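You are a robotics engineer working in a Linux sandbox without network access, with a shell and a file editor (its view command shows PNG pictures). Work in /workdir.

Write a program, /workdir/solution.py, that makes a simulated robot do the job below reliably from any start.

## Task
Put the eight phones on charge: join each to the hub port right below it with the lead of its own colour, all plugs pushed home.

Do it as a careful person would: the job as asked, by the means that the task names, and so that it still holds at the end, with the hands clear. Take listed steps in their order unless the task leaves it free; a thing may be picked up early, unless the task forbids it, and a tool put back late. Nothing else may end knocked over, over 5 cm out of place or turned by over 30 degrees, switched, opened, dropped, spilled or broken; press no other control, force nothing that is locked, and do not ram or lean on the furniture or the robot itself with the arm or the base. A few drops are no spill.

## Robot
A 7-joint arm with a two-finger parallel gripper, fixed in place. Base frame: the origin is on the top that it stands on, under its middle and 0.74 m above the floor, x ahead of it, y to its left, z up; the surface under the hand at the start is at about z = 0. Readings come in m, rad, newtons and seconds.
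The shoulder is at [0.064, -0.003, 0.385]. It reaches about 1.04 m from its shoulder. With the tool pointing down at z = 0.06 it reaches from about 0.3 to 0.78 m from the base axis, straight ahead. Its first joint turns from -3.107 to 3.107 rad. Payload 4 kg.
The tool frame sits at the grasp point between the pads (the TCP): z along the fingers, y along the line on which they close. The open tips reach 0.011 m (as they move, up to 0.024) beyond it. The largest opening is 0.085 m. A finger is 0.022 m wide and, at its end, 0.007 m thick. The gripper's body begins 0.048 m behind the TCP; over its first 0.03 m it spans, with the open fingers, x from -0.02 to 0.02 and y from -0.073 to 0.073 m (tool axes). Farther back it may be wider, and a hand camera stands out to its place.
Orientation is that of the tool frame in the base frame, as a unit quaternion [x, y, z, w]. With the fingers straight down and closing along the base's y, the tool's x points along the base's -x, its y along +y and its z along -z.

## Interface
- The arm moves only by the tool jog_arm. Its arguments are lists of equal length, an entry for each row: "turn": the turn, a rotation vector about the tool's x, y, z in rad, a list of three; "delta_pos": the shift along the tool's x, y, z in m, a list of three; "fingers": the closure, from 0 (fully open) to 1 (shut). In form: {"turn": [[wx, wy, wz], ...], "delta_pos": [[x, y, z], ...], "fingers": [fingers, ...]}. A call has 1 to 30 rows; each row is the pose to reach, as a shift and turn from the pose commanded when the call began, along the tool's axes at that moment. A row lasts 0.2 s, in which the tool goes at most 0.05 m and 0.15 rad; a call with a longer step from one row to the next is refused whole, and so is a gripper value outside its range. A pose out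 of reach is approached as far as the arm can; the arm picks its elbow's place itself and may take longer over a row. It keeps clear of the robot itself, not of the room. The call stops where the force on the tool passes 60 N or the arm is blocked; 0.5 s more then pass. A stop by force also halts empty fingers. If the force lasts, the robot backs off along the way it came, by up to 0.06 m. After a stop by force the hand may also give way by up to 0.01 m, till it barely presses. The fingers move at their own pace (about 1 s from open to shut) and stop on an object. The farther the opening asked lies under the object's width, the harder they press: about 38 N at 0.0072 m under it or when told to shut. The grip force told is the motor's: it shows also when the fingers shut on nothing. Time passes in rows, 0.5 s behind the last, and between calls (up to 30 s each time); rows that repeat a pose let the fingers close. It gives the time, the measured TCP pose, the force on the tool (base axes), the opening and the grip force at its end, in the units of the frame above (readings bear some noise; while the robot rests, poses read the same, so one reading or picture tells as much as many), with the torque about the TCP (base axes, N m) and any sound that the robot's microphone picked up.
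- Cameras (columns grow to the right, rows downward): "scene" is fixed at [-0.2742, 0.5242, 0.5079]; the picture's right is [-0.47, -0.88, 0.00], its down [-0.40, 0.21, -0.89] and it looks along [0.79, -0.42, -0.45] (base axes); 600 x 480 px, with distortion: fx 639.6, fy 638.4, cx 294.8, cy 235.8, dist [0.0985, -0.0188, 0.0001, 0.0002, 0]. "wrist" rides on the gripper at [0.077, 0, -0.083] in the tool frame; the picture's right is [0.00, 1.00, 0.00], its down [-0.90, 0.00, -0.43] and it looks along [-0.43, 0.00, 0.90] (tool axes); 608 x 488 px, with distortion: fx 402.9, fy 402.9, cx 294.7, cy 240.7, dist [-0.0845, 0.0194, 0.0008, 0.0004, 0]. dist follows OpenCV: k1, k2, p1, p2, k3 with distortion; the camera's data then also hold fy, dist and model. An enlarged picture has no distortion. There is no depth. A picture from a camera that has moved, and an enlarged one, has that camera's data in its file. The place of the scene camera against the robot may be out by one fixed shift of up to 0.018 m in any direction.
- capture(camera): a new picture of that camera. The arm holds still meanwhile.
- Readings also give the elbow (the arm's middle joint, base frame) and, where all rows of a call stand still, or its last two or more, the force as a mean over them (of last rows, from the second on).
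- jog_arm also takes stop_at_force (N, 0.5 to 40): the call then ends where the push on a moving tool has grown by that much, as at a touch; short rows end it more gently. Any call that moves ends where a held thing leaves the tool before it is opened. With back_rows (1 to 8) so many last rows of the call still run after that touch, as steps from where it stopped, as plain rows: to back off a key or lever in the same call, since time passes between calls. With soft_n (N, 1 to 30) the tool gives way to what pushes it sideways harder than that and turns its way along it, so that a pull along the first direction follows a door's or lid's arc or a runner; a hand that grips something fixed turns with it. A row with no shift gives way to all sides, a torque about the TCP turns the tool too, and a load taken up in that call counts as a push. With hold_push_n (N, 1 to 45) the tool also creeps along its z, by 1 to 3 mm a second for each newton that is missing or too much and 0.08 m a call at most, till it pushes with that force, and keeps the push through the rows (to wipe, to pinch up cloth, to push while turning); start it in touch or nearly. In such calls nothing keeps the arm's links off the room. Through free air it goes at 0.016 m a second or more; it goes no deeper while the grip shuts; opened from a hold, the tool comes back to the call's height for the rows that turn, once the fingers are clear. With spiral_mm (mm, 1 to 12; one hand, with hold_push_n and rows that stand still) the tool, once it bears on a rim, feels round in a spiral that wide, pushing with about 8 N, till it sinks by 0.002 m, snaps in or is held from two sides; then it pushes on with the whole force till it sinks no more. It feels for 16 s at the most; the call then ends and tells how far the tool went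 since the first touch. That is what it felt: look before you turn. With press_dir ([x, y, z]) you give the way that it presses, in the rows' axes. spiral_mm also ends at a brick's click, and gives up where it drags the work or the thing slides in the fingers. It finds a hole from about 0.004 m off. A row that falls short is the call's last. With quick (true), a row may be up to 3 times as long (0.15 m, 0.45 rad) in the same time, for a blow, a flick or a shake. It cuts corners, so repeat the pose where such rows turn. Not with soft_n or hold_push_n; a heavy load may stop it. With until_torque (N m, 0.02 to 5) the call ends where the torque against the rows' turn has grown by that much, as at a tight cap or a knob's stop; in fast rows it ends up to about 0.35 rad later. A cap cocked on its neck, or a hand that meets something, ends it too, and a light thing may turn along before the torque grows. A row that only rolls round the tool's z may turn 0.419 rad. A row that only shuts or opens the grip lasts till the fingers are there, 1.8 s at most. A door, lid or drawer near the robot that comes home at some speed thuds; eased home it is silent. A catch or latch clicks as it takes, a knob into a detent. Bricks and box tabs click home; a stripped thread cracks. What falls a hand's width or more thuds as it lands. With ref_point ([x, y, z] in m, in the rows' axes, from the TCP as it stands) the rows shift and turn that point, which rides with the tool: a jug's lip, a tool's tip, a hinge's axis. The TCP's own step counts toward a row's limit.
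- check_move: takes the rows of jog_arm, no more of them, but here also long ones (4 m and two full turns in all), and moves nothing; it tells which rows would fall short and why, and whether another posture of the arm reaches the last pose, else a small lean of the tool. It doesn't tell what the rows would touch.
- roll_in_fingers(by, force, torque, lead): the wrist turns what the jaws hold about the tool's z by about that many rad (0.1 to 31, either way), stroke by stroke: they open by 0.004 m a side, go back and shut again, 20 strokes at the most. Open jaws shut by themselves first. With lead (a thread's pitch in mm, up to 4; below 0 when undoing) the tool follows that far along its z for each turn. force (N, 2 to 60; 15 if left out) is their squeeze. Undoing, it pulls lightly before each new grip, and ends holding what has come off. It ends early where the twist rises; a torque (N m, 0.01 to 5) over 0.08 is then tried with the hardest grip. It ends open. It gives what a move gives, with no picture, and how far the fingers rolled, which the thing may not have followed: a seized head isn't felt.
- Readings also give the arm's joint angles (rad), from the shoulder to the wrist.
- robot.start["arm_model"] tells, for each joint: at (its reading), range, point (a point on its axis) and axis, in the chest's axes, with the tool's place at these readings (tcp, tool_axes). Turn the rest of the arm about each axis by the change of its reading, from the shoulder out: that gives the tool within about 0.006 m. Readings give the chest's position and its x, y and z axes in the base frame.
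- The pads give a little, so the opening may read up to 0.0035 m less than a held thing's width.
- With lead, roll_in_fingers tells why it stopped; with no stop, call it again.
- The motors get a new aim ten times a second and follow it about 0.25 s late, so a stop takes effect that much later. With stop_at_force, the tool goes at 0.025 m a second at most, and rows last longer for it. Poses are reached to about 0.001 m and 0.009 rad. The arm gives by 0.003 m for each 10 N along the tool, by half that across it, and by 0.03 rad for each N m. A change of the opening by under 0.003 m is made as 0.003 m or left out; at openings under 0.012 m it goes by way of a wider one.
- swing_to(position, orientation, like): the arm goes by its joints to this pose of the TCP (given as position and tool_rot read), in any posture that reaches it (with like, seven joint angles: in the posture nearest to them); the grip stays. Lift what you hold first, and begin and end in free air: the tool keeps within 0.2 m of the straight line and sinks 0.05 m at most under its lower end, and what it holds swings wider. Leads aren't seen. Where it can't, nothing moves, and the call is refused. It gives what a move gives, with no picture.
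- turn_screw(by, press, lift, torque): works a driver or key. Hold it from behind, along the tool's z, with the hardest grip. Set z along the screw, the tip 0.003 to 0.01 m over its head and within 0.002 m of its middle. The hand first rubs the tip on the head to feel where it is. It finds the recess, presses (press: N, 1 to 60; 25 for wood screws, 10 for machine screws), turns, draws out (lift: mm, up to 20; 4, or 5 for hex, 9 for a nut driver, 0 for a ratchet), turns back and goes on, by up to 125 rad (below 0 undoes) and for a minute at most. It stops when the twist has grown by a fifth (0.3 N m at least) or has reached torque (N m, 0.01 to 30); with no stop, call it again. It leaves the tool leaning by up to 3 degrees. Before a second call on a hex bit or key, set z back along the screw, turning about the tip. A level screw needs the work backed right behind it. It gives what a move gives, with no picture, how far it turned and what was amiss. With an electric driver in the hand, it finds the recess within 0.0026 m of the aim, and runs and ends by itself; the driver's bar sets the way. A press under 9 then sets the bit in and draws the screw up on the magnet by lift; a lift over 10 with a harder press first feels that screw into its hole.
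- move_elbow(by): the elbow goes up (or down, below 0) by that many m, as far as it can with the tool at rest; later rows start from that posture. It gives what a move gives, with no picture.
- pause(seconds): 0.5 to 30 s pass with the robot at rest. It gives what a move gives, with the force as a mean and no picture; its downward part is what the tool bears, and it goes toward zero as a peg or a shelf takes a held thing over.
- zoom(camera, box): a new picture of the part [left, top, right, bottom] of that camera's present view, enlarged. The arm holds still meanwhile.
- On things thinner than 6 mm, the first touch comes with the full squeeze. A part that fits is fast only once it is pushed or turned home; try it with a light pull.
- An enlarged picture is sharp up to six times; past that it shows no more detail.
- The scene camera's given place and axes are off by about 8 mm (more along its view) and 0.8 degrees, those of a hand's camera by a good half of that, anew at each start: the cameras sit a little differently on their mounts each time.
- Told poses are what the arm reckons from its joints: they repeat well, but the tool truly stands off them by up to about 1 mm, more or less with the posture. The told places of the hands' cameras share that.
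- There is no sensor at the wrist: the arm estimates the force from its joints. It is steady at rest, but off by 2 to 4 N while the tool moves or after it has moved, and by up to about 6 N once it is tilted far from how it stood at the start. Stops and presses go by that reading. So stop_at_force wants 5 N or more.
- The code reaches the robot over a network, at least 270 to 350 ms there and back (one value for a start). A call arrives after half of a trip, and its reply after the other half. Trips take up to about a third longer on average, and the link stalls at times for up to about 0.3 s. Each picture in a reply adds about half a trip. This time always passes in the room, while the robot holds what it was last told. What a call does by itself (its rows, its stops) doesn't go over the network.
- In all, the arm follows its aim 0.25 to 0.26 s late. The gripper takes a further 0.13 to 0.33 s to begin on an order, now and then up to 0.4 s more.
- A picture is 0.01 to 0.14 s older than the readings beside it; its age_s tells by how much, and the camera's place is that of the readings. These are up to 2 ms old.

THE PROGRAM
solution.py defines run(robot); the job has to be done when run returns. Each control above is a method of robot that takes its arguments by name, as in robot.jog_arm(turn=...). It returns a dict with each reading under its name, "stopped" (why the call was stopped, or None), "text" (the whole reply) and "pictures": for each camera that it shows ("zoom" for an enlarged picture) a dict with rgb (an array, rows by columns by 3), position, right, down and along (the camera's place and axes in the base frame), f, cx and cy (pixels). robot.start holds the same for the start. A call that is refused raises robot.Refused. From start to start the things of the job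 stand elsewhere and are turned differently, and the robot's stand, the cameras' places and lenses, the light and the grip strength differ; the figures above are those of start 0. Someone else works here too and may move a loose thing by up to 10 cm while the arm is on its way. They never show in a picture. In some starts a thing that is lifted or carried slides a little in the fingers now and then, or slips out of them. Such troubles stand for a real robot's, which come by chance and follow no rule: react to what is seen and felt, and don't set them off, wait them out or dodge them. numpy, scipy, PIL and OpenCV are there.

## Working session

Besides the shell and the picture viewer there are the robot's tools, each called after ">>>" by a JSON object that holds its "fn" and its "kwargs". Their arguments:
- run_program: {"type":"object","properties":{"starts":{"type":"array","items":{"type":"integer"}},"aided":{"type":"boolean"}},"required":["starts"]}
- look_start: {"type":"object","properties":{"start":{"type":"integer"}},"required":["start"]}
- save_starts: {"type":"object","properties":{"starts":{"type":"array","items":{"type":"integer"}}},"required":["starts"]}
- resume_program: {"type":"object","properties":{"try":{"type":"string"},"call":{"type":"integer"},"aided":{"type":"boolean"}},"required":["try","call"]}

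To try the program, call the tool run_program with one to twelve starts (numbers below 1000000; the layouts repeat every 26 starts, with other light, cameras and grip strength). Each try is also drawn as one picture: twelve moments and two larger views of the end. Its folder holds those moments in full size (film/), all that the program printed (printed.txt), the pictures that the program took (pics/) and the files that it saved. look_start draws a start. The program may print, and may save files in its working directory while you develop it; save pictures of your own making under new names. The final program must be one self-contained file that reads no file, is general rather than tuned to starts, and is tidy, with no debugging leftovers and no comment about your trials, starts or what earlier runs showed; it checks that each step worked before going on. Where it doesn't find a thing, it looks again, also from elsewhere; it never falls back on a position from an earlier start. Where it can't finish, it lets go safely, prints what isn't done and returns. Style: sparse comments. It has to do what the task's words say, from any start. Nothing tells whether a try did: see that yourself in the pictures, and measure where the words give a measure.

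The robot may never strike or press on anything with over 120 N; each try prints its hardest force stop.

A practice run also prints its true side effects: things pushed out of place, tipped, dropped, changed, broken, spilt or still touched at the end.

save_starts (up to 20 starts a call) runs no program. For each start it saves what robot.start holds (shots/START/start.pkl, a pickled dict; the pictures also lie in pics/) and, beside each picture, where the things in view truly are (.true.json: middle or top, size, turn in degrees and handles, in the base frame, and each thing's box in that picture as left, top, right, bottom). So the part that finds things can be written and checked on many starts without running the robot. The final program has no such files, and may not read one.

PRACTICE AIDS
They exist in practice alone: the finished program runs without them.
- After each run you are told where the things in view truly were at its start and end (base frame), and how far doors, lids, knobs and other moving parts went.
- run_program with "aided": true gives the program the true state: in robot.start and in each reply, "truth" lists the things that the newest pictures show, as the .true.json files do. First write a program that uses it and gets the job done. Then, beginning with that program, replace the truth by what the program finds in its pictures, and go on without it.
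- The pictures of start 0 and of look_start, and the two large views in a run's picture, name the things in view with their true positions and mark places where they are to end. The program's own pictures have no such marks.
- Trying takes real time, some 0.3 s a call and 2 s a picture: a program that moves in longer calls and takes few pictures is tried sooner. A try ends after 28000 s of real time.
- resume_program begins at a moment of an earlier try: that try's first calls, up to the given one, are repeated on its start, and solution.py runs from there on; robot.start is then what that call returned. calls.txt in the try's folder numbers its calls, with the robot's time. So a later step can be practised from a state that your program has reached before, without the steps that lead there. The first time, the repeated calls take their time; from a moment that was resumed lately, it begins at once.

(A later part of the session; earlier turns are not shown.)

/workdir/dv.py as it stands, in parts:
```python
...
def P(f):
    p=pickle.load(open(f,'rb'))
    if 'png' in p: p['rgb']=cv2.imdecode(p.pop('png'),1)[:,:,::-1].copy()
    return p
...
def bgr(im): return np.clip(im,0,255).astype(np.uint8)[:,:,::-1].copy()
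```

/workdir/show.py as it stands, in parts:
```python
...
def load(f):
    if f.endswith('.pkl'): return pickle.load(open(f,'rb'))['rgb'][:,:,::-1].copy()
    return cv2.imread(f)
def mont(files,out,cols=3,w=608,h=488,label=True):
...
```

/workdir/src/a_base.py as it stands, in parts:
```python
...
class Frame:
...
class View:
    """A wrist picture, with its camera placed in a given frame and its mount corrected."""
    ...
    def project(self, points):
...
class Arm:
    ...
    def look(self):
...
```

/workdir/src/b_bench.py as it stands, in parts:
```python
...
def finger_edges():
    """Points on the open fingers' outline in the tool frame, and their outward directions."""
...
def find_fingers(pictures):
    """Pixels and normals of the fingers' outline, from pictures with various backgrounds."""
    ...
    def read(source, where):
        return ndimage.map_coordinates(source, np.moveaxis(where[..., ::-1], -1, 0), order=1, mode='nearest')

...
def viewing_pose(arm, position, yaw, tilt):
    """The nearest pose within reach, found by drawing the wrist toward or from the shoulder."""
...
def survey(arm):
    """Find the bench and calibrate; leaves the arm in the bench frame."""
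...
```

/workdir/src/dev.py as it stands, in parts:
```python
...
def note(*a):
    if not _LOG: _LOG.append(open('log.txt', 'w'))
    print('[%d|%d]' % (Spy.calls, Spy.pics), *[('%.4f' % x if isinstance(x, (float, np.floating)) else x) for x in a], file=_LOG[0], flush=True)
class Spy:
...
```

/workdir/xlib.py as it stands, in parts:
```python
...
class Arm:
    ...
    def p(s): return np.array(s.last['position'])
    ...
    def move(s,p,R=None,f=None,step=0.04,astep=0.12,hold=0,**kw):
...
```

```bash
cd /workdir; cat src/b_bench.py; cat src/dev.py; cat dv.py; cat t1.py; cat show.py
```

```text
# Finding the rack, and calibrating the camera on its ports and on the fingers

def rack_pattern(points):
    """Brightness of the rack and hub from above (1 or -1; 0 where it is not known)."""
    x, y = points[..., 0], points[..., 1]
    along = np.abs(x - PITCH * (PORTS - 1) / 2) - PITCH * PORTS / 2
    off_phone = np.abs((x + PITCH / 2) % PITCH - PITCH / 2)
    pattern = np.where((along < 0.025) & (y > -0.035) & (y < 0.21), 1.0, 0.0)
    pattern[(along < 0.004) & (y > -0.022) & (y < 0.19)] = 0
    pattern[(along < 0) & (y > -0.004) & (y < 0.04)] = -1
    pattern[(along < 0) & (y > 0.068) & (y < 0.186)] = 1
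    pattern[(along < 0) & (y > 0.081) & (y < 0.175) & (off_phone < 0.025)] = -1
    return pattern


def find_rack(view):
    """Match the rack's pattern in a picture from above. Returns a score and a frame."""
    res, half = 0.005, 64
    ahead = view.axes[:, 2] * (view.origin[2] - 0.085) / -view.axes[2, 2]
    corner = np.append((view.origin + ahead)[:2] - 130 * res, 0.085)
    points = grid(corner, res * X, res * Y, 260, 260)
    value = cv2.GaussianBlur(view.rgb, (0, 0), 1.2).max(2)
    seen = view.clear(points).astype(np.float32)
    image = np.sqrt(view.sample(points, value)) * seen
    middle = np.array([PITCH * (PORTS - 1) / 2, 0.09, 0.0])
    offsets = grid([-half * res, -half * res, 0], res * X, res * Y, 2 * half + 1, 2 * half + 1)

    def total(a, b):
        return cv2.filter2D(a, -1, b, borderType=cv2.BORDER_CONSTANT)

    def match(yaw):
        pattern = rack_pattern(offsets @ turn_z(yaw) + middle).astype(np.float32)
        known = np.abs(pattern)
        count = total(seen, known) + 1
        mean_image, mean_pattern = total(image, known) / count, total(seen, pattern) / count
        spread = (total(image ** 2, known) / count - mean_image ** 2) * (1 - mean_pattern ** 2)
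        score = (total(image, pattern) / count - mean_image * mean_pattern)
        score = score / np.sqrt(np.maximum(spread, 0.5)) * np.minimum(count / known.sum() / 0.8, 1)
        row, column = np.unravel_index(score.argmax(), score.shape)
        return float(score.max()), yaw, points[row, column] * [1, 1, 0]

    best = max((match(yaw) for yaw in np.radians(np.arange(-180, 180, 4))), key=lambda m: m[0])
    score, yaw, centre = max((match(best[1] + d) for d in np.radians(np.arange(-3, 4))),
                             key=lambda m: m[0])
    return score, Frame(centre - turn_z(yaw) @ middle, yaw)


def find_port(view, centre, opening, radius):
    """The dark opening of a port near its expected centre: (pixel, score), or None."""
    res = 0.00025
    half = np.round(np.array(opening) / 2 / res).astype(int)
    rim = (6, 4) if opening == HUB_OPENING else (3, 3)
    template = np.ones(2 * (half + rim)[::-1] + 1, np.float32)
    template[rim[1]:-rim[1], rim[0]:-rim[0]] = 0
    reach = half + rim + int(radius / res)
    points = grid(centre - res * (reach[0] * X + reach[1] * Z), res * X, res * Z, *(2 * reach + 1))
    sight = centre - view.origin
    if sight[1] < 0.35 * np.linalg.norm(sight) or not view.clear(points[::reach[1], ::reach[0]]).all():
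        return None
    patch = view.sample(points).mean(2)
    score = cv2.matchTemplate(patch, cv2.GaussianBlur(template, (0, 0), 1.5), cv2.TM_CCOEFF_NORMED)
    row, column = np.unravel_index(score.argmax(), score.shape)
    if not (0 < row < score.shape[0] - 1 and 0 < column < score.shape[1] - 1):
        return None
    shift = [peak(score[row], column), peak(score[:, column], row)] - (np.array(score.shape) - 1) / 2
    return view.project(centre + res * (shift[0] * X + shift[1] * Z)), float(score.max())


def peak(values, index):
    before, at, after = values[index - 1:index + 2]
    return index + np.clip(0.5 * (before - after) / min(before - 2 * at + after, -1e-9), -0.5, 0.5)


def finger_edges():
    """Points on the open fingers' outline in the tool frame, and their outward directions."""
    points, outward = [], []
    outer = OPENING / 2 + FINGER_THICK
    for side in (-1, 1):
        for t in np.linspace(0, 1, 8):
            points.append([FINGER_HALF, side * (outer - 0.001 - 0.003 * t), TIP_OPEN])
            outward.append(Z)
            points.append([FINGER_HALF, side * outer, TIP_OPEN - 0.001 - 0.006 * t])
            outward.append(side * Y)
    return np.array(points), np.array(outward)


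def outline_normals(view, points, outward):
    """Unit normals in the picture of edges that run along the fingers or across their ends."""
    along = np.where(np.abs(outward[:, 2:]) > 0.5, Y, Z)
    origin, axes = view.picture['tool']
    at, on, out = (view.project(origin + (points + 1e-4 * d) @ axes.T) for d in (0, along, outward))
    normal = (on - at) @ np.array([[0.0, 1.0], [-1.0, 0.0]])
    normal *= np.sign(((out - at) * normal).sum(1))[:, None] / np.linalg.norm(normal, axis=1)[:, None]
    return at, normal


def find_fingers(pictures):
    """Pixels and normals of the fingers' outline, from pictures with various backgrounds."""
    image = np.max([p['rgb'].max(2) for p in pictures], 0).astype(np.float32)
    points, outward = finger_edges()
    at, normal = outline_normals(View(pictures[0], Frame(), np.zeros(6)), points, outward)
    level = np.log(cv2.GaussianBlur(image, (0, 0), 1.0) + 20)

    def read(source, where):
        return ndimage.map_coordinates(source, np.moveaxis(where[..., ::-1], -1, 0), order=1, mode='nearest')

    shifts = np.stack(np.meshgrid(np.arange(-60, 61.0), np.arange(-60, 61.0)), -1).reshape(-1, 1, 2)
    found = np.zeros_like(at)
    for side in (points[:, 1] < 0, points[:, 1] > 0):
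        guess = at[side] + shifts
        step = read(level, guess + 2.5 * normal[side]) - read(level, guess - 2.5 * normal[side])
        ends = outward[side, 2] > 0.5
        found[side] = guess[np.minimum(step[:, ends].mean(1), step[:, ~ends].mean(1)).argmax()]
    steps = np.arange(-4, 4.1, 0.25)
    profile = read(image, found[:, None] + steps[:, None] * normal[:, None])
    slope = ndimage.gaussian_filter1d(profile, 3, order=1, mode='nearest')
    offset = [steps[0] + 0.25 * peak(s, 1 + s[1:-1].argmax()) for s in slope]
    return found + np.array(offset)[:, None] * normal, normal


def port_places(frame_shift):
    row = np.arange(PORTS)[:, None] * PITCH * X
    return np.vstack([HUB_PORT + row, PHONE_PORT + row + frame_shift])


def calibrate(pictures, frame):
    """Fit the camera's mount and the bench frame. Returns both, and the phones' ports."""
    points, _ = finger_edges()
    outline, normal = find_fingers(pictures)

    def finger_misfit(state):
        misfit = []
        for picture in pictures:
            origin, axes = picture['tool']
            at = View(picture, Frame(), state[:6]).project(origin + points @ axes.T)
            misfit.append(((at - outline) * normal).sum(1))
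        return np.mean(misfit, 0)

    def misfit(state, sightings):
        bench = Frame(state[6:9], state[9])
        places = port_places(state[10:13])
        ports = [(View(pictures[i], bench, state[:6]).project(places[list(seen)])
                  - np.array(list(seen.values()))).ravel() for i, seen in sightings.items()]
        return np.concatenate(ports + [finger_misfit(state), (state - prior) / spread])

    prior = np.r_[np.zeros(6), frame.origin, frame.yaw, np.zeros(3)]
    spread = np.array([0.02] * 3 + [0.02] * 3 + [0.05, 0.05, 0.005, 0.2] + [0.003] * 3)
    state = least_squares(misfit, prior, args=({},), loss='soft_l1', x_scale=spread).x
    for radius, count in ((0.014, PORTS), (0.004, 2 * PORTS), (0.002, 2 * PORTS)):
        places = port_places(state[10:13])
        sightings = {}
        for i, picture in enumerate(pictures):
            view = View(picture, Frame(state[6:9], state[9]), state[:6])
            for k in range(count):
                port = find_port(view, places[k], HUB_OPENING if k < PORTS else PHONE_OPENING, radius)
                if port and port[1] > 0.65:
                    sightings.setdefault(i, {})[k] = port[0]
        if not sightings:
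            return None
        state = least_squares(misfit, state, args=(sightings,), loss='cauchy', f_scale=0.7,
                              x_scale=spread).x
    bench = Frame(state[6:9], state[9])
    places = port_places(state[10:13])
    sideways = [[] for _ in places]
    for i, seen in sightings.items():
        view = View(pictures[i], bench, state[:6])
        for k, pixel in seen.items():
            at = view.project(places[k])
            if np.linalg.norm(pixel - at) < (1.5 if k < PORTS else 4):
                step = view.project(places[k] + 0.001 * X) - at
                sideways[k].append(0.001 * (pixel - at) @ step / (step @ step))
    note('calib', state, [len(s) for s in sideways], np.array([np.median(s or [0]) for s in sideways]) * 1000, np.abs(finger_misfit(state)).mean(), np.median(np.abs(misfit(state, sightings))))
    if not all(sideways[:PORTS]):
        return None
    places[PORTS:, 0] += [np.median(s) if len(s) > 1 else 0.0 for s in sideways[PORTS:]]
    return state[:6], bench, places[PORTS:]


def viewing_pose(arm, position, yaw, tilt):
    """The nearest pose within reach, found by drawing the wrist toward or from the shoulder."""
    position, axes = np.array(position, float), tool_axes(yaw, tilt)
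    for _ in range(40):
        if arm.stretch(position, axes) < -0.005:
            break
        away = (position - axes[:, 2] * WRIST_TO_TCP - arm.frame.into(SHOULDER)) * [1, 1, 0]
        distance = np.linalg.norm(away)
        position += away / distance * (0.008 if distance < 0.4 else -0.008)
    return position, axes


def survey(arm):
    """Find the bench and calibrate; leaves the arm in the bench frame."""
    for heading in (0.35, -0.45, 1.0, -1.1, 0.0):
        arm.use_frame(Frame())
        arm.set_opening(OPENING)
        arm.swing(turn_z(heading) @ [0.48, 0.0, 0.42], tool_axes(heading - 0.35, 0.0))
        score, frame = find_rack(arm.look())
        note('rack', score, frame.origin, frame.yaw)
        if score < 0.4:
            continue
        arm.use_frame(frame)
        arm.move(*viewing_pose(arm, [0.23, 0.02, 0.42], 0.0, -0.15))
        above = arm.look()
        score, better = find_rack(above)
        note('rack', score, better.origin, better.yaw)
        if score < 0.45:
            continue
        arm.use_frame(Frame(frame.out(better.origin), frame.yaw + better.yaw))
        pictures = []
        for x, y, z, yaw, tilt in ((0.04, -0.04, 0.16, 0.0, 0.3), (0.07, 0.02, 0.15, 0.0, 0.35),
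                                   (0.18, -0.03, 0.14, 0.45, 0.3), (0.2, 0.02, 0.15, 0.0, 0.4),
                                   (0.3, -0.03, 0.14, -0.45, 0.3), (0.33, 0.02, 0.15, 0.0, 0.45),
                                   (0.44, 0.01, 0.15, 0.0, 0.5), (0.42, -0.07, 0.12, 0.0, 0.45),
                                   (0.25, -0.2, 0.22, 0.0, 0.1), (0.15, -0.25, 0.25, 0.0, -0.1)):
            arm.move(*viewing_pose(arm, [x, y, z], yaw, tilt))
            pictures.append(arm.look().picture)
        result = calibrate(pictures, arm.frame)
        if result:
            arm.mount_error, bench, phone_ports = result
            arm.calibrated = True
            arm.use_frame(bench)
            return phone_ports, pictures, above.picture
        arm.move(arm.aim * [1, 1, 0] + 0.35 * Z)
    raise Trouble('the rack and its hub were not found')


import pickle, time, traceback
np.set_printoptions(precision=4, suppress=True, linewidth=200)
_LOG = []
def note(*a):
    if not _LOG: _LOG.append(open('log.txt', 'w'))
    print('[%d|%d]' % (Spy.calls, Spy.pics), *[('%.4f' % x if isinstance(x, (float, np.floating)) else x) for x in a], file=_LOG[0], flush=True)
class Spy:
    calls = 0; pics = 0; truth = None
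    def __init__(s, robot): s._r = robot; s.start = robot.start; s.Refused = robot.Refused
    def __getattr__(s, name):
        def call(**kw):
            o = getattr(s._r, name)(**kw); Spy.calls += 1
            if o.get('truth'): Spy.truth = o['truth']
            if o.get('stopped') or 'heard' in o['text']: note('  !', name, o.get('stopped'), [l for l in o['text'].split('\n') if 'heard' in l])
            return o
        return call
def keep(arm, view, tag=''):
    Spy.pics += 1
    p = dict(view.picture); p['png'] = cv2.imencode('.jpg', p.pop('rgb')[:, :, ::-1], [cv2.IMWRITE_JPEG_QUALITY, 97, cv2.IMWRITE_JPEG_SAMPLING_FACTOR, cv2.IMWRITE_JPEG_SAMPLING_FACTOR_444])[1]
    p.update(frame=(arm.frame.origin, arm.frame.yaw), mount=arm.mount_error, truth=Spy.truth, width=arm.width)
    pickle.dump(p, open('p%03d.pkl' % Spy.pics, 'wb')); return view
_look = Arm.look
Arm.look = lambda s: keep(s, _look(s))
import pickle,glob,sys,numpy as np,cv2,time
from show import mont
np.set_printoptions(precision=4,suppress=True,linewidth=200)
for f in sorted(glob.glob('/workdir/src/[a-z]_*.py')): exec(compile(open(f).read(),f,'exec'))
def note(*a): print(*a)
def P(f):
    p=pickle.load(open(f,'rb'))
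    if 'png' in p: p['rgb']=cv2.imdecode(p.pop('png'),1)[:,:,::-1].copy()
    return p
def V(f):
    p=P(f); return View(p,Frame(*p['frame']),p['mount'])
def bgr(im): return np.clip(im,0,255).astype(np.uint8)[:,:,::-1].copy()
from dv import *
import os
for i in sorted(int(d) for d in os.listdir('shots'))[:34]:
    s=P(f'shots/{i}/start.pkl'); p=s['pictures']['wrist']; p['fingers']=(0.1,-0.25,0.25)
    t=time.time(); sc,f=find_rack(View(p,Frame(),np.zeros(6))); print(i,'%.2f'%sc,f.origin[:2],'%.0f'%np.degrees(f.yaw),end=' | ')
print(time.time()-t)
import sys,pickle,numpy as np,cv2
def load(f):
    if f.endswith('.pkl'): return pickle.load(open(f,'rb'))['rgb'][:,:,::-1].copy()
    return cv2.imread(f)
def mont(files,out,cols=3,w=608,h=488,label=True):
    ims=[]
    for f in files:
        im=load(f) if isinstance(f,str) else f
        k=min(w/im.shape[1],h/im.shape[0]); im=cv2.resize(im,None,fx=k,fy=k,interpolation=cv2.INTER_AREA if k<1 else cv2.INTER_CUBIC)
        c=np.zeros((h,w,3),np.uint8); c[:im.shape[0],:im.shape[1]]=im[:h,:w]
        if label and isinstance(f,str): cv2.putText(c,f.split('/')[-1][:-4],(5,18),0,.55,(255,0,255),2)
        ims.append(c)
    while len(ims)%cols: ims.append(ims[0]*0)
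    cv2.imwrite(out,np.vstack([np.hstack(ims[i:i+cols]) for i in range(0,len(ims),cols)]),[cv2.IMWRITE_JPEG_QUALITY,92])
if __name__=='__main__':
    cols=int(sys.argv[1]); w=int(sys.argv[2])
    mont(sys.argv[3:],'v/m.jpg',cols,w,int(w*488/608))
```

View /workdir/start0/pics/000_scene.png

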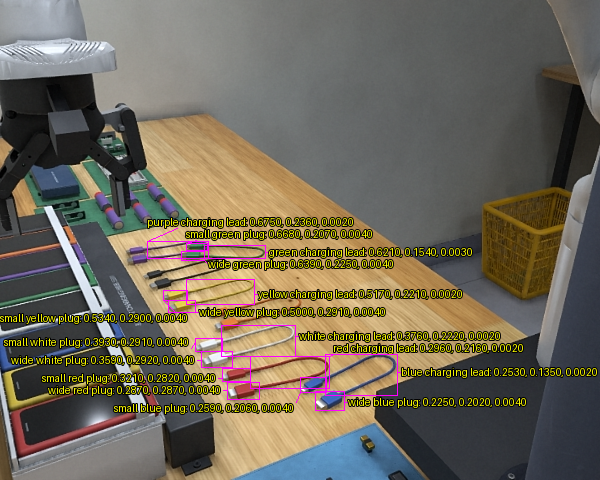

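View /workdir/start0/pics/000_wrist.png

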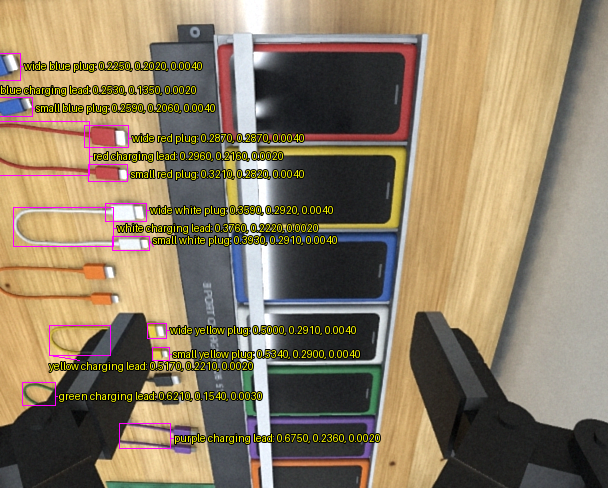

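```bash
cd /workdir; cat > build.py <<'EOF'
import sys,glob,re,ast
# usage: build.py dev [mainfile] | final
parts=sorted(glob.glob('src/[a-z]_*.py'))
if sys.argv[1]=='dev':
    s=''.join(open(f).read() for f in parts)+open('src/dev.py').read()
    if len(sys.argv)>2: s+='\n\n'+open(sys.argv[2]).read()
    s+='''

_run = run
def run(robot):
    try: _run(Spy(robot))
    except BaseException as e:
        note(traceback.format_exc()); print('CRASH', repr(e)[:200])
'''
else:
    s=''.join(open(f).read() for f in parts)
    lines=s.split('\n'); drop=set()
    for n in ast.walk(ast.parse(s)):
        if isinstance(n,ast.Expr) and isinstance(n.value,ast.Call) and getattr(n.value.func,'id','')=='note':
            drop|=set(range(n.lineno-1,n.end_lineno))
    s='\n'.join(l for i,l in enumerate(lines) if i not in drop)
    assert 'note(' not in s
compile(s,'solution.py','exec')
open('solution.py','w').write(s); print(len(s.split('\n')),'lines')
EOF
cat > m1.py <<'EOF'
def run(robot):
    arm = Arm(robot)
    ports, pictures, above = survey(arm)
    note('bench', arm.frame.origin, arm.frame.yaw, arm.mount_error, ports, arm.reading['clock'])
    for x in (0.03, 0.16, 0.29, 0.42):
        for y, z, tilt in ((-0.08, 0.2, 0.0), (-0.12, 0.12, 0.0)):
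            arm.move(*viewing_pose(arm, [x, y, z], 0.0, tilt))
            arm.look()
EOF
python3 build.py dev m1.py; sed -n 1,80p xlib.py
```

```text
492 lines
import numpy as np, cv2, pickle, time
from scipy.spatial.transform import Rotation as Rot
np.set_printoptions(precision=4,suppress=True,linewidth=200)
LOG=open('log.txt','w')
def log(*a): print(*a,file=LOG,flush=True)
def Rz(a): return Rot.from_rotvec([0,0,a]).as_matrix()
def tool_R(yaw=0., tilt=0., flip=False):
    z=np.array([0,np.sin(tilt),-np.cos(tilt)]); x=np.array([0,-np.cos(tilt),-np.sin(tilt)])
    if flip: x=-x
    return Rz(yaw)@np.column_stack([x,np.cross(z,x),z])
class Arm:
    def __init__(s,robot,f=0.):
        s.r=robot; s.last=robot.start if "position" in robot.start else robot.pause(seconds=0.5); s.f=f; s.sync()
    def sync(s): s.cp=s.p; s.cR=s.R; s.var=1.
    def take(s,o):
        if 'position' in o: s.last=o
        return o
    @property
    def p(s): return np.array(s.last['position'])
    @property
    def R(s): return Rot.from_quat(s.last['tool_rot']).as_matrix()
    def move(s,p,R=None,f=None,step=0.04,astep=0.12,hold=0,**kw):
        if f is not None: s.f=f
        R0=s.cR; R=R0 if R is None else R; p=np.array(p,float)
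        d=R0.T@(p-s.cp); w=Rot.from_matrix(R0.T@R).as_rotvec()
        n=int(max(1,np.ceil(np.linalg.norm(d)/step),np.ceil(np.linalg.norm(w)/astep)))
        if n+hold>30:
            k=(30-hold)/n
            s.move(s.cp+R0@d*k*.95,R0@Rot.from_rotvec(w*k*.95).as_matrix(),step=step,astep=astep,**kw)
            if s.last['stopped']: return s.last
            return s.move(p,R,step=step,astep=astep,hold=hold,**kw)
        t=np.minimum(np.arange(1,n+1+hold)/n,1)[:,None]
        o=s.take(s.r.jog_arm(turn=(t*w).tolist(),delta_pos=(t*d).tolist(),fingers=[s.f]*len(t),**kw))
        if o['stopped'] or 'hold_push_n' in kw or 'soft_n' in kw or np.linalg.norm(s.p-p)>0.004: s.sync()
        elif np.linalg.norm(o['force'])>7: s.cp=p; s.cR=R
        else:
            s.var+=(np.linalg.norm(d)/0.15)**2+0.02; k=s.var/(s.var+1); s.var*=1-k
            s.cp=p+k*(s.p-p); s.cR=Rot.from_rotvec(0.3*Rot.from_matrix(s.R@R.T).as_rotvec()).as_matrix()@R
        return o
    def swing(s,p,R,like=None):
        kw={} if like is None else dict(like=list(like))
        o=s.take(s.r.swing_to(position=list(map(float,p)),orientation=Rot.from_matrix(R).as_quat().tolist(),**kw)); s.sync(); return o
    def cap(s,name,cam='wrist'):
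        o=s.r.capture(camera=cam); pic=o['pictures'][cam]; s.save(name,pic,o); return pic
    def zoom(s,name,box,cam='wrist'):
        o=s.r.zoom(camera=cam,box=[int(b) for b in box]); pic=o['pictures']['zoom']; s.save(name,pic,o); return pic
    def save(s,name,pic,o={}):
        pic=dict(pic); pic['tp']=s.p; pic['tR']=s.R; pic['w']=s.last['gripper_width']; pic['truth']=o.get('truth')
        pickle.dump(pic,open(name+'.pkl','wb'))
    def say(s,tag):
        o=s.last
        extra=[l for l in o['text'].split('\n') if not l.startswith(('clock','position','tool_rot','force:','moment','gripper_','joint','elbow','chest'))]
        log(tag,'p',o['position'],'F',o['force'],'w',o['gripper_width'],o['gripper_force'],extra)
def tr(a,name):
    o=a.r.capture(camera='wrist')
    for t in o.get('truth') or []:
        if t['name']==name: return '%s yaw %s tilt %s z %s'%(t['centre'],t['yaw'],t['tilt'],t['foot_top_z'])
def rel(a,d,n=4,hold=2,w=(0,0,0),**kw):
    d=a.cR.T@np.array(d,float); w=a.cR.T@np.array(w,float)
    return a.take(a.r.jog_arm(turn=[list(w*min(i,n)/n) for i in range(1,n+hold+1)],delta_pos=[list(d*min(i,n)/n) for i in range(1,n+hold+1)],fingers=[a.f]*(n+hold),**kw))
def T(a,name):
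    o=a.r.capture(camera='wrist')
    for t in o.get('truth') or []:
        if t['name']==name: return t
```

>>> {"fn": "run_program", "kwargs": {"starts": [0,10,24,4], "aided": true}}

```text
start 0: the program ran to its end; ended at 186 s after 105 calls; force stops 0; side effects: none; picture: runs/016_start0/film.png
truly, at the start (base frame, m): red charging lead middle [0.296, 0.216, 0.002]; wide red plug middle [0.287, 0.287, 0.004], turned -6.0 degrees; small red plug middle [0.321, 0.282, 0.004], turned -6.0 degrees; yellow charging lead middle [0.517, 0.221, 0.002]; wide yellow plug middle [0.5, 0.291, 0.004], turned 0.0 degrees; small yellow plug middle [0.534, 0.29, 0.004], turned 0.0 degrees; blue charging lead middle [0.253, 0.135, 0.002]; wide blue plug middle [0.225, 0.202, 0.004], turned 9.0 degrees; small blue plug middle [0.259, 0.206, 0.004], turned 9.0 degrees; white charging lead middle [0.376, 0.222, 0.002]; wide white plug middle [0.359, 0.292, 0.004], turned 0.0 degrees; small white plug middle [0.393, 0.291, 0.004], turned 0.0 degrees; green charging lead middle [0.621, 0.154, 0.003]; wide green plug middle [0.639, 0.225, 0.004], turned -28.0 degrees; small green plug middle [0.668, 0.207, 0.004], turned -28.0 degrees; purple charging lead middle [0.675, 0.236, 0.002]
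truly, at the end (base frame, m): red charging lead middle [0.296, 0.216, 0.002]; wide red plug middle [0.287, 0.287, 0.004], turned -6.0 degrees; small red plug middle [0.321, 0.282, 0.004], turned -6.0 degrees; yellow charging lead middle [0.517, 0.221, 0.002]; wide yellow plug middle [0.5, 0.291, 0.004], turned 0.0 degrees; small yellow plug middle [0.534, 0.29, 0.004], turned 0.0 degrees; blue charging lead middle [0.253, 0.135, 0.002]; wide blue plug middle [0.225, 0.202, 0.004], turned 9.0 degrees; small blue plug middle [0.259, 0.206, 0.004], turned 9.0 degrees; white charging lead middle [0.376, 0.222, 0.002]; wide white plug middle [0.359, 0.292, 0.004], turned 0.0 degrees; small white plug middle [0.393, 0.291, 0.004], turned 0.0 degrees; green charging lead middle [0.621, 0.154, 0.003]; wide green plug middle [0.639, 0.225, 0.004], turned -28.0 degrees; small green plug middle [0.668, 0.207, 0.004], turned -28.0 degrees; purple charging lead middle [0.675, 0.236, 0.002]
CRASH Trouble('the rack and its hub were not found')

start 10: the program ran to its end; ended at 95 s after 56 calls; force stops 0; side effects: none; picture: runs/016_start10/film.png
truly, at the start (base frame, m): red charging lead middle [0.287, -0.142, 0.002]; wide red plug middle [0.323, -0.079, 0.004], turned -43.0 degrees; small red plug middle [0.347, -0.103, 0.004], turned -43.0 degrees; yellow charging lead middle [0.5, -0.226, 0.002]; wide yellow plug middle [0.536, -0.163, 0.004], turned -43.0 degrees; small yellow plug middle [0.56, -0.187, 0.004], turned -43.0 degrees; blue charging lead middle [0.314, -0.051, 0.002]; wide blue plug middle [0.368, -0.007, 0.004], turned -59.0 degrees; small blue plug middle [0.385, -0.037, 0.004], turned -60.0 degrees; white charging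 lead middle [0.363, -0.134, 0.002]; wide white plug middle [0.414, -0.082, 0.004], turned -58.0 degrees; small white plug middle [0.431, -0.111, 0.004], turned -58.0 degrees; green charging lead middle [0.491, -0.367, 0.002]; wide green plug middle [0.523, -0.302, 0.004], turned -40.0 degrees; small green plug middle [0.548, -0.325, 0.004], turned -40.0 degrees; purple charging lead middle [0.599, -0.408, 0.002]
truly, at the end (base frame, m): red charging lead middle [0.287, -0.142, 0.002]; wide red plug middle [0.323, -0.079, 0.004], turned -43.0 degrees; small red plug middle [0.347, -0.103, 0.004], turned -43.0 degrees; yellow charging lead middle [0.5, -0.226, 0.002]; wide yellow plug middle [0.536, -0.163, 0.004], turned -43.0 degrees; small yellow plug middle [0.56, -0.187, 0.004], turned -43.0 degrees; blue charging lead middle [0.314, -0.051, 0.002]; wide blue plug middle [0.368, -0.007, 0.004], turned -59.0 degrees; small blue plug middle [0.385, -0.037, 0.004], turned -60.0 degrees; white charging lead middle [0.363, -0.134, 0.002]; wide white plug middle [0.414, -0.082, 0.004], turned -58.0 degrees; small white plug middle [0.431, -0.111, 0.004], turned -58.0 degrees; green charging lead middle [0.491, -0.367, 0.002]; wide green plug middle [0.523, -0.302, 0.004], turned -40.0 degrees; small green plug middle [0.548, -0.325, 0.004], turned -40.0 degrees; purple charging lead middle [0.599, -0.408, 0.002]
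CRASH Trouble('the rack and its hub were not found')

start 24: the program ran to its end; ended at 172 s after 105 calls; force stops 0; side effects: none; picture: runs/016_start24/film.png
truly, at the start (base frame, m): red charging lead middle [0.326, 0.208, 0.002]; wide red plug middle [0.288, 0.269, 0.004], turned 19.0 degrees; small red plug middle [0.32, 0.279, 0.004], turned 19.0 degrees; yellow charging lead middle [0.534, 0.208, 0.002]; wide yellow plug middle [0.499, 0.272, 0.004], turned 15.0 degrees; small yellow plug middle [0.532, 0.279, 0.004], turned 15.0 degrees; blue charging lead middle [0.239, 0.174, 0.002]; wide blue plug middle [0.213, 0.241, 0.004], turned 9.0 degrees; small blue plug middle [0.246, 0.245, 0.004], turned 8.0 degrees; white charging lead middle [0.38, 0.207, 0.002]; wide white plug middle [0.357, 0.276, 0.004], turned 5.0 degrees; small white plug middle [0.391, 0.278, 0.004], turned 5.0 degrees; green charging lead middle [0.653, 0.158, 0.002]; wide green plug middle [0.648, 0.23, 0.004], turned -10.0 degrees; small green plug middle [0.682, 0.223, 0.004], turned -10.0 degrees; purple charging lead middle [0.743, 0.192, 0.002]
truly, at the end (base frame, m): red charging lead middle [0.326, 0.208, 0.002]; wide red plug middle [0.288, 0.269, 0.004], turned 19.0 degrees; small red plug middle [0.32, 0.279, 0.004], turned 19.0 degrees; yellow charging lead middle [0.534, 0.208, 0.002]; wide yellow plug middle [0.499, 0.272, 0.004], turned 15.0 degrees; small yellow plug middle [0.532, 0.279, 0.004], turned 15.0 degrees; blue charging lead middle [0.239, 0.174, 0.002]; wide blue plug middle [0.213, 0.241, 0.004], turned 9.0 degrees; small blue plug middle [0.246, 0.245, 0.004], turned 8.0 degrees; white charging lead middle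 [0.38, 0.207, 0.002]; wide white plug middle [0.357, 0.276, 0.004], turned 5.0 degrees; small white plug middle [0.391, 0.278, 0.004], turned 5.0 degrees; green charging lead middle [0.653, 0.158, 0.002]; wide green plug middle [0.648, 0.23, 0.004], turned -10.0 degrees; small green plug middle [0.682, 0.223, 0.004], turned -10.0 degrees; purple charging lead middle [0.743, 0.192, 0.002]
CRASH Trouble('the rack and its hub were not found')

start 4: the program ran to its end; ended at 175 s after 105 calls; force stops 0; side effects: none; picture: runs/016_start4/film.png
truly, at the start (base frame, m): red charging lead middle [0.315, 0.155, 0.002]; wide red plug middle [0.288, 0.221, 0.004], turned 12.0 degrees; small red plug middle [0.308, 0.225, 0.004], turned 17.0 degrees; yellow charging lead middle [0.5, 0.225, 0.002]; wide yellow plug middle [0.494, 0.297, 0.004], turned -9.0 degrees; small yellow plug middle [0.528, 0.291, 0.004], turned -9.0 degrees; blue charging lead middle [0.225, 0.21, 0.002]; wide blue plug middle [0.215, 0.281, 0.004], turned -5.0 degrees; small blue plug middle [0.249, 0.277, 0.004], turned -5.0 degrees; white charging lead middle [0.351, 0.22, 0.002]; wide white plug middle [0.333, 0.29, 0.004], turned 1.0 degrees; small white plug middle [0.367, 0.289, 0.004], turned 1.0 degrees; green charging lead middle [0.651, 0.223, 0.002]; wide green plug middle [0.638, 0.294, 0.004], turned -3.0 degrees; small green plug middle [0.672, 0.291, 0.004], turned -3.0 degrees; purple charging lead middle [0.719, 0.123, 0.002]
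truly, at the end (base frame, m): red charging lead middle [0.315, 0.155, 0.002]; wide red plug middle [0.288, 0.221, 0.004], turned 12.0 degrees; small red plug middle [0.308, 0.225, 0.004], turned 17.0 degrees; yellow charging lead middle [0.5, 0.225, 0.002]; wide yellow plug middle [0.494, 0.297, 0.004], turned -9.0 degrees; small yellow plug middle [0.528, 0.291, 0.004], turned -9.0 degrees; blue charging lead middle [0.225, 0.21, 0.002]; wide blue plug middle [0.215, 0.281, 0.004], turned -5.0 degrees; small blue plug middle [0.249, 0.277, 0.004], turned -5.0 degrees; white charging lead middle [0.351, 0.22, 0.002]; wide white plug middle [0.333, 0.29, 0.004], turned 1.0 degrees; small white plug middle [0.367, 0.289, 0.004], turned 1.0 degrees; green charging lead middle [0.651, 0.223, 0.002]; wide green plug middle [0.638, 0.294, 0.004], turned -3.0 degrees; small green plug middle [0.672, 0.291, 0.004], turned -3.0 degrees; purple charging lead middle [0.719, 0.123, 0.002]
CRASH Trouble('the rack and its hub were not found')
```

```bash
cd /workdir; for s in 0 10 24 4; do echo == $s; grep -v '^ ' runs/016_start$s/log.txt | cut -c1-420; done; cat > sh.py <<'EOF'
import sys
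from dv import *
cols=int(sys.argv[1]); w=int(sys.argv[2]); ims=[]
for f in sys.argv[3:]:
    im=bgr(P(f)['rgb']) if f.endswith('.pkl') else cv2.imread(f)
    cv2.putText(im,f.split('/')[-1][:-4],(5,22),0,.8,(255,0,255),2); ims.append(im)
mont(ims,'v/m.jpg',cols,w,int(w*ims[0].shape[0]/ims[0].shape[1]))
EOF
python3 sh.py 4 400 runs/016_start0/p00[1-9].pkl runs/016_start0/p01[0-2].pkl
```

```text
== 0
[2|1] rack 0.5383 [0.1829 0.3507 0.    ] 0.0000
[4|2] rack 0.7517 [0.0676 0.0029 0.    ] 0.0000
[24|12] calib [ 0.0024  0.0061  0.0031  0.1027  0.0042  0.0019  0.2484  0.3479 -0.0121  0.0044  0.0001  0.0044 -0.0056] [0, 0, 0, 1, 1, 2, 2, 1, 1, 2, 2, 3, 2, 3, 2, 1] [ 0.      0.      0.      0.093  -0.2969 -0.0312  0.0784  0.0099  0.1454  0.0843  0.0173 -0.1545 -0.0621  0.0315 -0.0111 -0.0292] 0.6616 0.2926
[27|13] rack 0.5215 [ 0.2682 -0.3087  0.    ] 0.0000
[29|14] rack 0.4791 [0.5371 0.123  0.    ] 3.1067
[53|25] rack 0.5420 [0.1126 0.3597 0.    ] 0.0000
[55|26] rack 0.6605 [ 0.1374 -0.0047  0.    ] 0.0000
[75|36] calib [ 0.0022  0.0065  0.0035  0.1073  0.0066  0.0005  0.2483  0.3467 -0.0118  0.0062 -0.0001  0.0049 -0.0063] [0, 0, 0, 1, 2, 2, 2, 1, 1, 2, 2, 4, 2, 3, 2, 1] [ 0.      0.      0.     -0.0177  0.0518 -0.0191  0.041  -0.0351 -0.0067 -0.0275 -0.057  -0.3998 -0.0223 -0.0489  0.1355  0.1101] 0.7189 0.2707
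[78|37] rack 0.4141 [ 0.7776 -0.2146  0.    ] -3.0369
[80|38] rack 0.4372 [-0.0945 -0.0616  0.    ] -0.1047
[82|39] rack 0.4329 [0.2475 0.3456 0.    ] 0.0000
[84|40] rack 0.7114 [0.004  0.0051 0.    ] 0.0000
[104|50] calib [ 0.0025 -0.0004  0.0046  0.0415  0.0065  0.0006  0.2479  0.3548 -0.0136  0.0071  0.0001  0.0016 -0.0018] [1, 1, 2, 1, 2, 2, 2, 0, 1, 2, 2, 3, 2, 3, 2, 2] [ 0.0372 -0.0424 -0.2354 -0.1903 -0.1165  0.1261  0.4954  0.      0.2363 -0.097  -0.1924 -0.28   -0.0916  0.2285  0.4528  0.5522] 0.8570 0.3966
[105|50] Traceback (most recent call last):
<run_path>.Trouble: the rack and its hub were not found

== 10
[2|1] rack 0.3303 [0.1604 0.2767 0.    ] -0.7854
[4|2] rack 0.6230 [0.3906 0.0316 0.    ] -0.7679
[6|3] rack 0.7625 [-0.0018  0.0026  0.    ] -0.0175
[26|13] calib [ 0.0038  0.0122  0.0132  0.1558 -0.0123 -0.0008  0.3758  0.0244 -0.0009 -0.7843 -0.     -0.0001 -0.0003] [0, 0, 0, 0, 0, 0, 0, 0, 1, 2, 1, 1, 0, 0, 0, 0] [ 0.      0.      0.      0.      0.      0.      0.      0.      0.08    0.1375 -0.5846 -0.1214  0.      0.      0.      0.    ] 0.5779 0.2990
[29|14] rack 0.2634 [-0.1286  1.0385  0.    ] -1.4835
[31|15] rack 0.3894 [-0.0208 -0.463   0.    ] -0.8029
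[33|16] rack 0.7470 [0.3906 0.0382 0.    ] -0.7854
[35|17] rack 0.7928 [-0.0005 -0.0024  0.    ] 0.0000
[55|27] calib [ 0.001   0.0046  0.0145  0.0794  0.008  -0.005   0.3865  0.0368 -0.0113 -0.7795  0.      0.0035 -0.0046] [0, 0, 0, 1, 1, 2, 2, 1, 1, 2, 2, 2, 2, 2, 2, 1] [ 0.      0.      0.      0.0261  0.0322  0.0635  0.0202 -0.1953  0.1042  0.0937 -0.0781 -0.0421 -0.0761 -0.0027  0.0619 -0.1179] 0.7539 0.2577
[56|27] Traceback (most recent call last):
<run_path>.Trouble: the rack and its hub were not found

== 24
[2|1] rack 0.5564 [0.18  0.352 0.   ] 0.0000
[4|2] rack 0.7493 [ 0.0633 -0.0006  0.    ] 0.0000
[24|12] calib [-0.0023  0.0068  0.0134  0.105   0.0068 -0.0055  0.2468  0.3457 -0.011   0.007   0.0001  0.0046 -0.0059] [0, 0, 0, 1, 1, 2, 2, 1, 1, 2, 2, 2, 2, 2, 2, 1] [ 0.      0.      0.     -0.0071 -0.1867 -0.0156  0.0303  0.1555  0.267   0.0837 -0.0035 -0.1728 -0.1596 -0.0003  0.0245  0.0768] 0.6794 0.2762
[27|13] rack 0.5530 [ 0.2624 -0.3085  0.    ] 0.0000
[29|14] rack 0.4655 [0.5907 0.113  0.    ] -3.1416
[53|25] rack 0.5386 [0.2424 0.3505 0.    ] -0.0175
[55|26] rack 0.7119 [0.0034 0.0026 0.    ] 0.0175
[75|36] calib [-0.0013  0.014   0.0122  0.1753 -0.0023 -0.0023  0.2476  0.3329 -0.0018  0.0017  0.     -0.0001 -0.0006] [0, 0, 0, 0, 0, 0, 0, 0, 0, 1, 1, 1, 0, 0, 0, 0] [ 0.      0.      0.      0.      0.      0.      0.      0.      0.     -0.0208 -0.0023  0.0223  0.      0.      0.      0.    ] 0.5646 0.2386
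[78|37] rack 0.4130 [ 0.77   -0.2056  0.    ] -3.0020
[80|38] rack 0.4322 [-0.0519 -0.0668  0.    ] -0.1571
[82|39] rack 0.4132 [0.2444 0.3544 0.    ] 0.0000
[84|40] rack 0.7322 [-0.0012 -0.0025  0.    ] 0.0000
[104|50] calib [-0.0026  0.0081  0.0133  0.118   0.0065 -0.0057  0.2471  0.3442 -0.0107  0.0073  0.0001  0.0051 -0.0067] [0, 0, 0, 1, 1, 2, 2, 1, 1, 2, 2, 2, 2, 2, 2, 1] [ 0.      0.      0.      0.0641 -0.1021  0.0247  0.0156 -0.0508  0.2086  0.08    0.0089 -0.094  -0.0553  0.0202 -0.0338 -0.1739] 0.6883 0.2839
[105|50] Traceback (most recent call last):
<run_path>.Trouble: the rack and its hub were not found

== 4
[2|1] rack 0.5270 [0.3197 0.3551 0.    ] 0.0000
[4|2] rack 0.6903 [-0.0667 -0.0044  0.    ] 0.0000
[24|12] calib [ 0.0022  0.0151  0.0135  0.2044  0.0185 -0.0036  0.2479  0.3285 -0.0004 -0.0006 -0.     -0.0001 -0.0001] [0, 0, 0, 0, 0, 0, 0, 0, 0, 1, 0, 1, 0, 2, 0, 0] [ 0.      0.      0.      0.      0.      0.      0.      0.      0.     -0.0198  0.     -0.2233  0.      0.1305  0.      0.    ] 0.4827 0.1808
[27|13] rack 0.5177 [ 0.2692 -0.3124  0.    ] 0.0000
[29|14] rack 0.4644 [0.5957 0.1108 0.    ] 3.0718
[53|25] rack 0.5261 [0.2548 0.3549 0.    ] 0.0000
[55|26] rack 0.7054 [-0.0035  0.0034  0.    ] -0.0175
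[78|37] rack 0.4007 [ 0.7751 -0.211   0.    ] -3.0020
[80|38] rack 0.4313 [-0.1024 -0.0554  0.    ] -0.1571
[82|39] rack 0.4144 [0.2554 0.355  0.    ] 0.0000
[84|40] rack 0.6954 [-0.0033  0.0036  0.    ] -0.0175
[105|50] Traceback (most recent call last):
<run_path>.Trouble: the rack and its hub were not found
```

View /workdir/v/m.jpg

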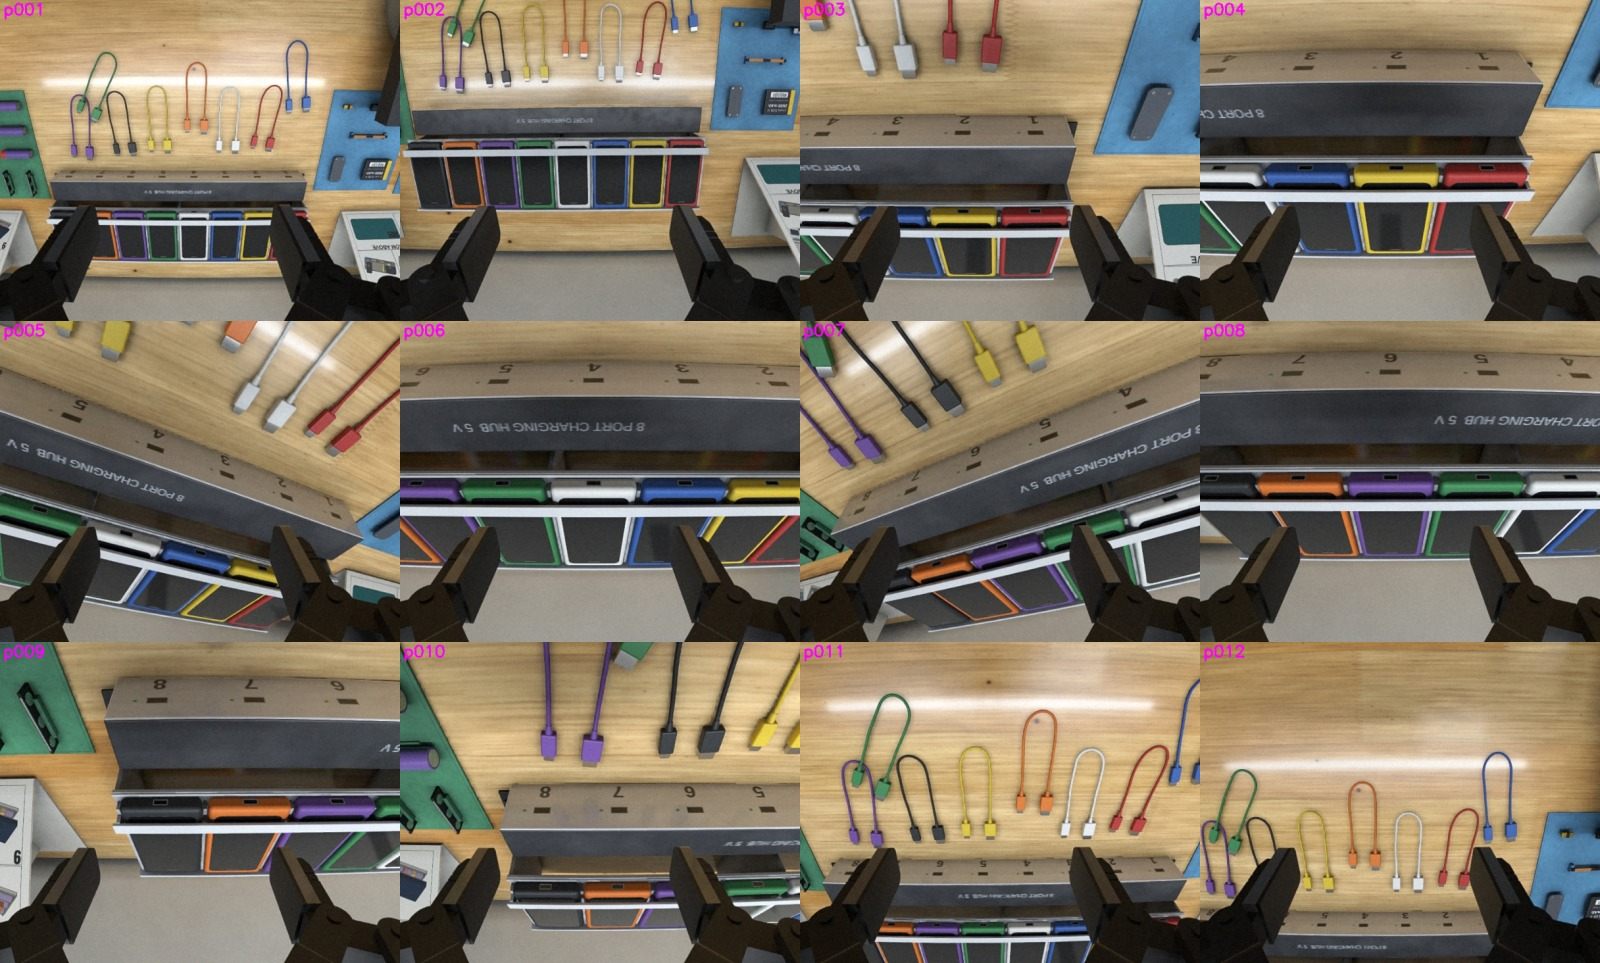

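```bash
cd /workdir; cat cal0.py | head -60; cat > t2.py <<'EOF'
from dv import *
c=pickle.load(open('cal0.pkl','rb')); print(c)
pics=[P(f'runs/016_start0/p{i:03d}.pkl') for i in range(3,13)]
im=np.max([p['rgb'].max(2) for p in pics],0)
out,n=find_fingers(pics)
pts,_=finger_edges()
o,a=pics[0]['tool']
im=cv2.cvtColor(cv2.resize(np.clip(im*1.5,0,255).astype(np.uint8),None,fx=3,fy=3,interpolation=cv2.INTER_CUBIC),cv2.COLOR_GRAY2BGR)
for col,q in (((0,0,255),out),((0,255,0),View(pics[0],Frame(),np.zeros(6)).project(o+pts@a.T))):
    for u in q: cv2.circle(im,tuple(np.round(u*3+1).astype(int)),2,col,-1)
cv2.imwrite('v/m.jpg',im[800:,:])
EOF
python3 t2.py
```

```text
from geo import *
from scipy.optimize import least_squares
from scipy.spatial.transform import Rotation as Rot
np.set_printoptions(precision=4,suppress=True,linewidth=200)
pics=[L(f'runs/004_start0/{n}.pkl') for n in 'abcdefg']+[L(f'runs/005_start0/{n}.pkl') for n in 'abcdef']
def fixed(pic,c):
    q=dict(pic); C=np.column_stack([pic['right'],pic['down'],pic['along']])
    q['position']=pic['position']+C@c[:3]; C=C@Rot.from_rotvec(c[3:]).as_matrix()
    q['right'],q['down'],q['along']=C.T; return q
def pts(b):
    u=np.array([np.cos(b[3]),np.sin(b[3]),0]); v=np.array([-u[1],u[0],0])
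    H=b[:3]+np.arange(8)[:,None]*b[4]*u
    return np.vstack([H,H+b[5]*u+b[6]*v+[0,0,b[7]]]),u,v
def find(pic,P,u,w,h,rad):
    res=0.00025; n=int((rad+w)/res); m=int((rad+h)/res)
    g=ortho(pic,P-u*n*res-[0,0,m*res],u,[0,0,1],2*n+1,2*m+1,res).astype(np.float32).max(2)
    a,b=int(w/2/res),int(h/2/res); t=np.ones((2*b+1+10,2*a+1+16),np.float32); t[5:-5,8:-8]=0; t=cv2.GaussianBlur(t,(0,0),1.5)
    r=cv2.matchTemplate(g,t,cv2.TM_CCOEFF_NORMED); j,i=np.unravel_index(r.argmax(),r.shape)
    Q=P+u*(i-(r.shape[1]-1)/2)*res+[0,0,(j-(r.shape[0]-1)/2)*res]
    return proj(pic,Q),r.max()
c=np.zeros(6); b=np.array([0.2515,0.3545,0.0264,0.016,0.066,0,0.054,0.046])
for it in range(3):
    P,u,v=pts(b); obs=[]
    for i,p in enumerate(pics):
        q=fixed(p,c)
        for k in range(16):
            uv=proj(q,P[k]); d=P[k]-q['position']
            if not(20<uv[0]<590 and 20<uv[1]<470) or d@v/np.linalg.norm(d)<0.35: continue
            z,s=find(q,P[k],u,*((0.0135,0.006) if k<8 else (0.009,0.005)),0.002)
            if s>0.75: obs.append((i,k,z))
    def res(x):
        P=pts(x[6:])[0]; Q=[fixed(p,x[:6]) for p in pics]
        return np.concatenate([proj(Q[i],P[k])-z for i,k,z in obs]+[x[:3]/0.01])
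    r=least_squares(res,np.r_[c,b],loss='soft_l1',f_scale=0.5,x_scale=0.01); c,b=r.x[:6],r.x[6:]
    print(len(obs),np.median(abs(r.fun)),c,b, pts(b)[0][2])
pickle.dump((c,b),open('cal0.pkl','wb'))
(array([ 0.0019, -0.0017, -0.01  , -0.0021,  0.    ,  0.0041]), array([ 0.2494,  0.352 ,  0.0315, -0.0003,  0.066 , -0.    ,  0.0537,  0.0469]))
```

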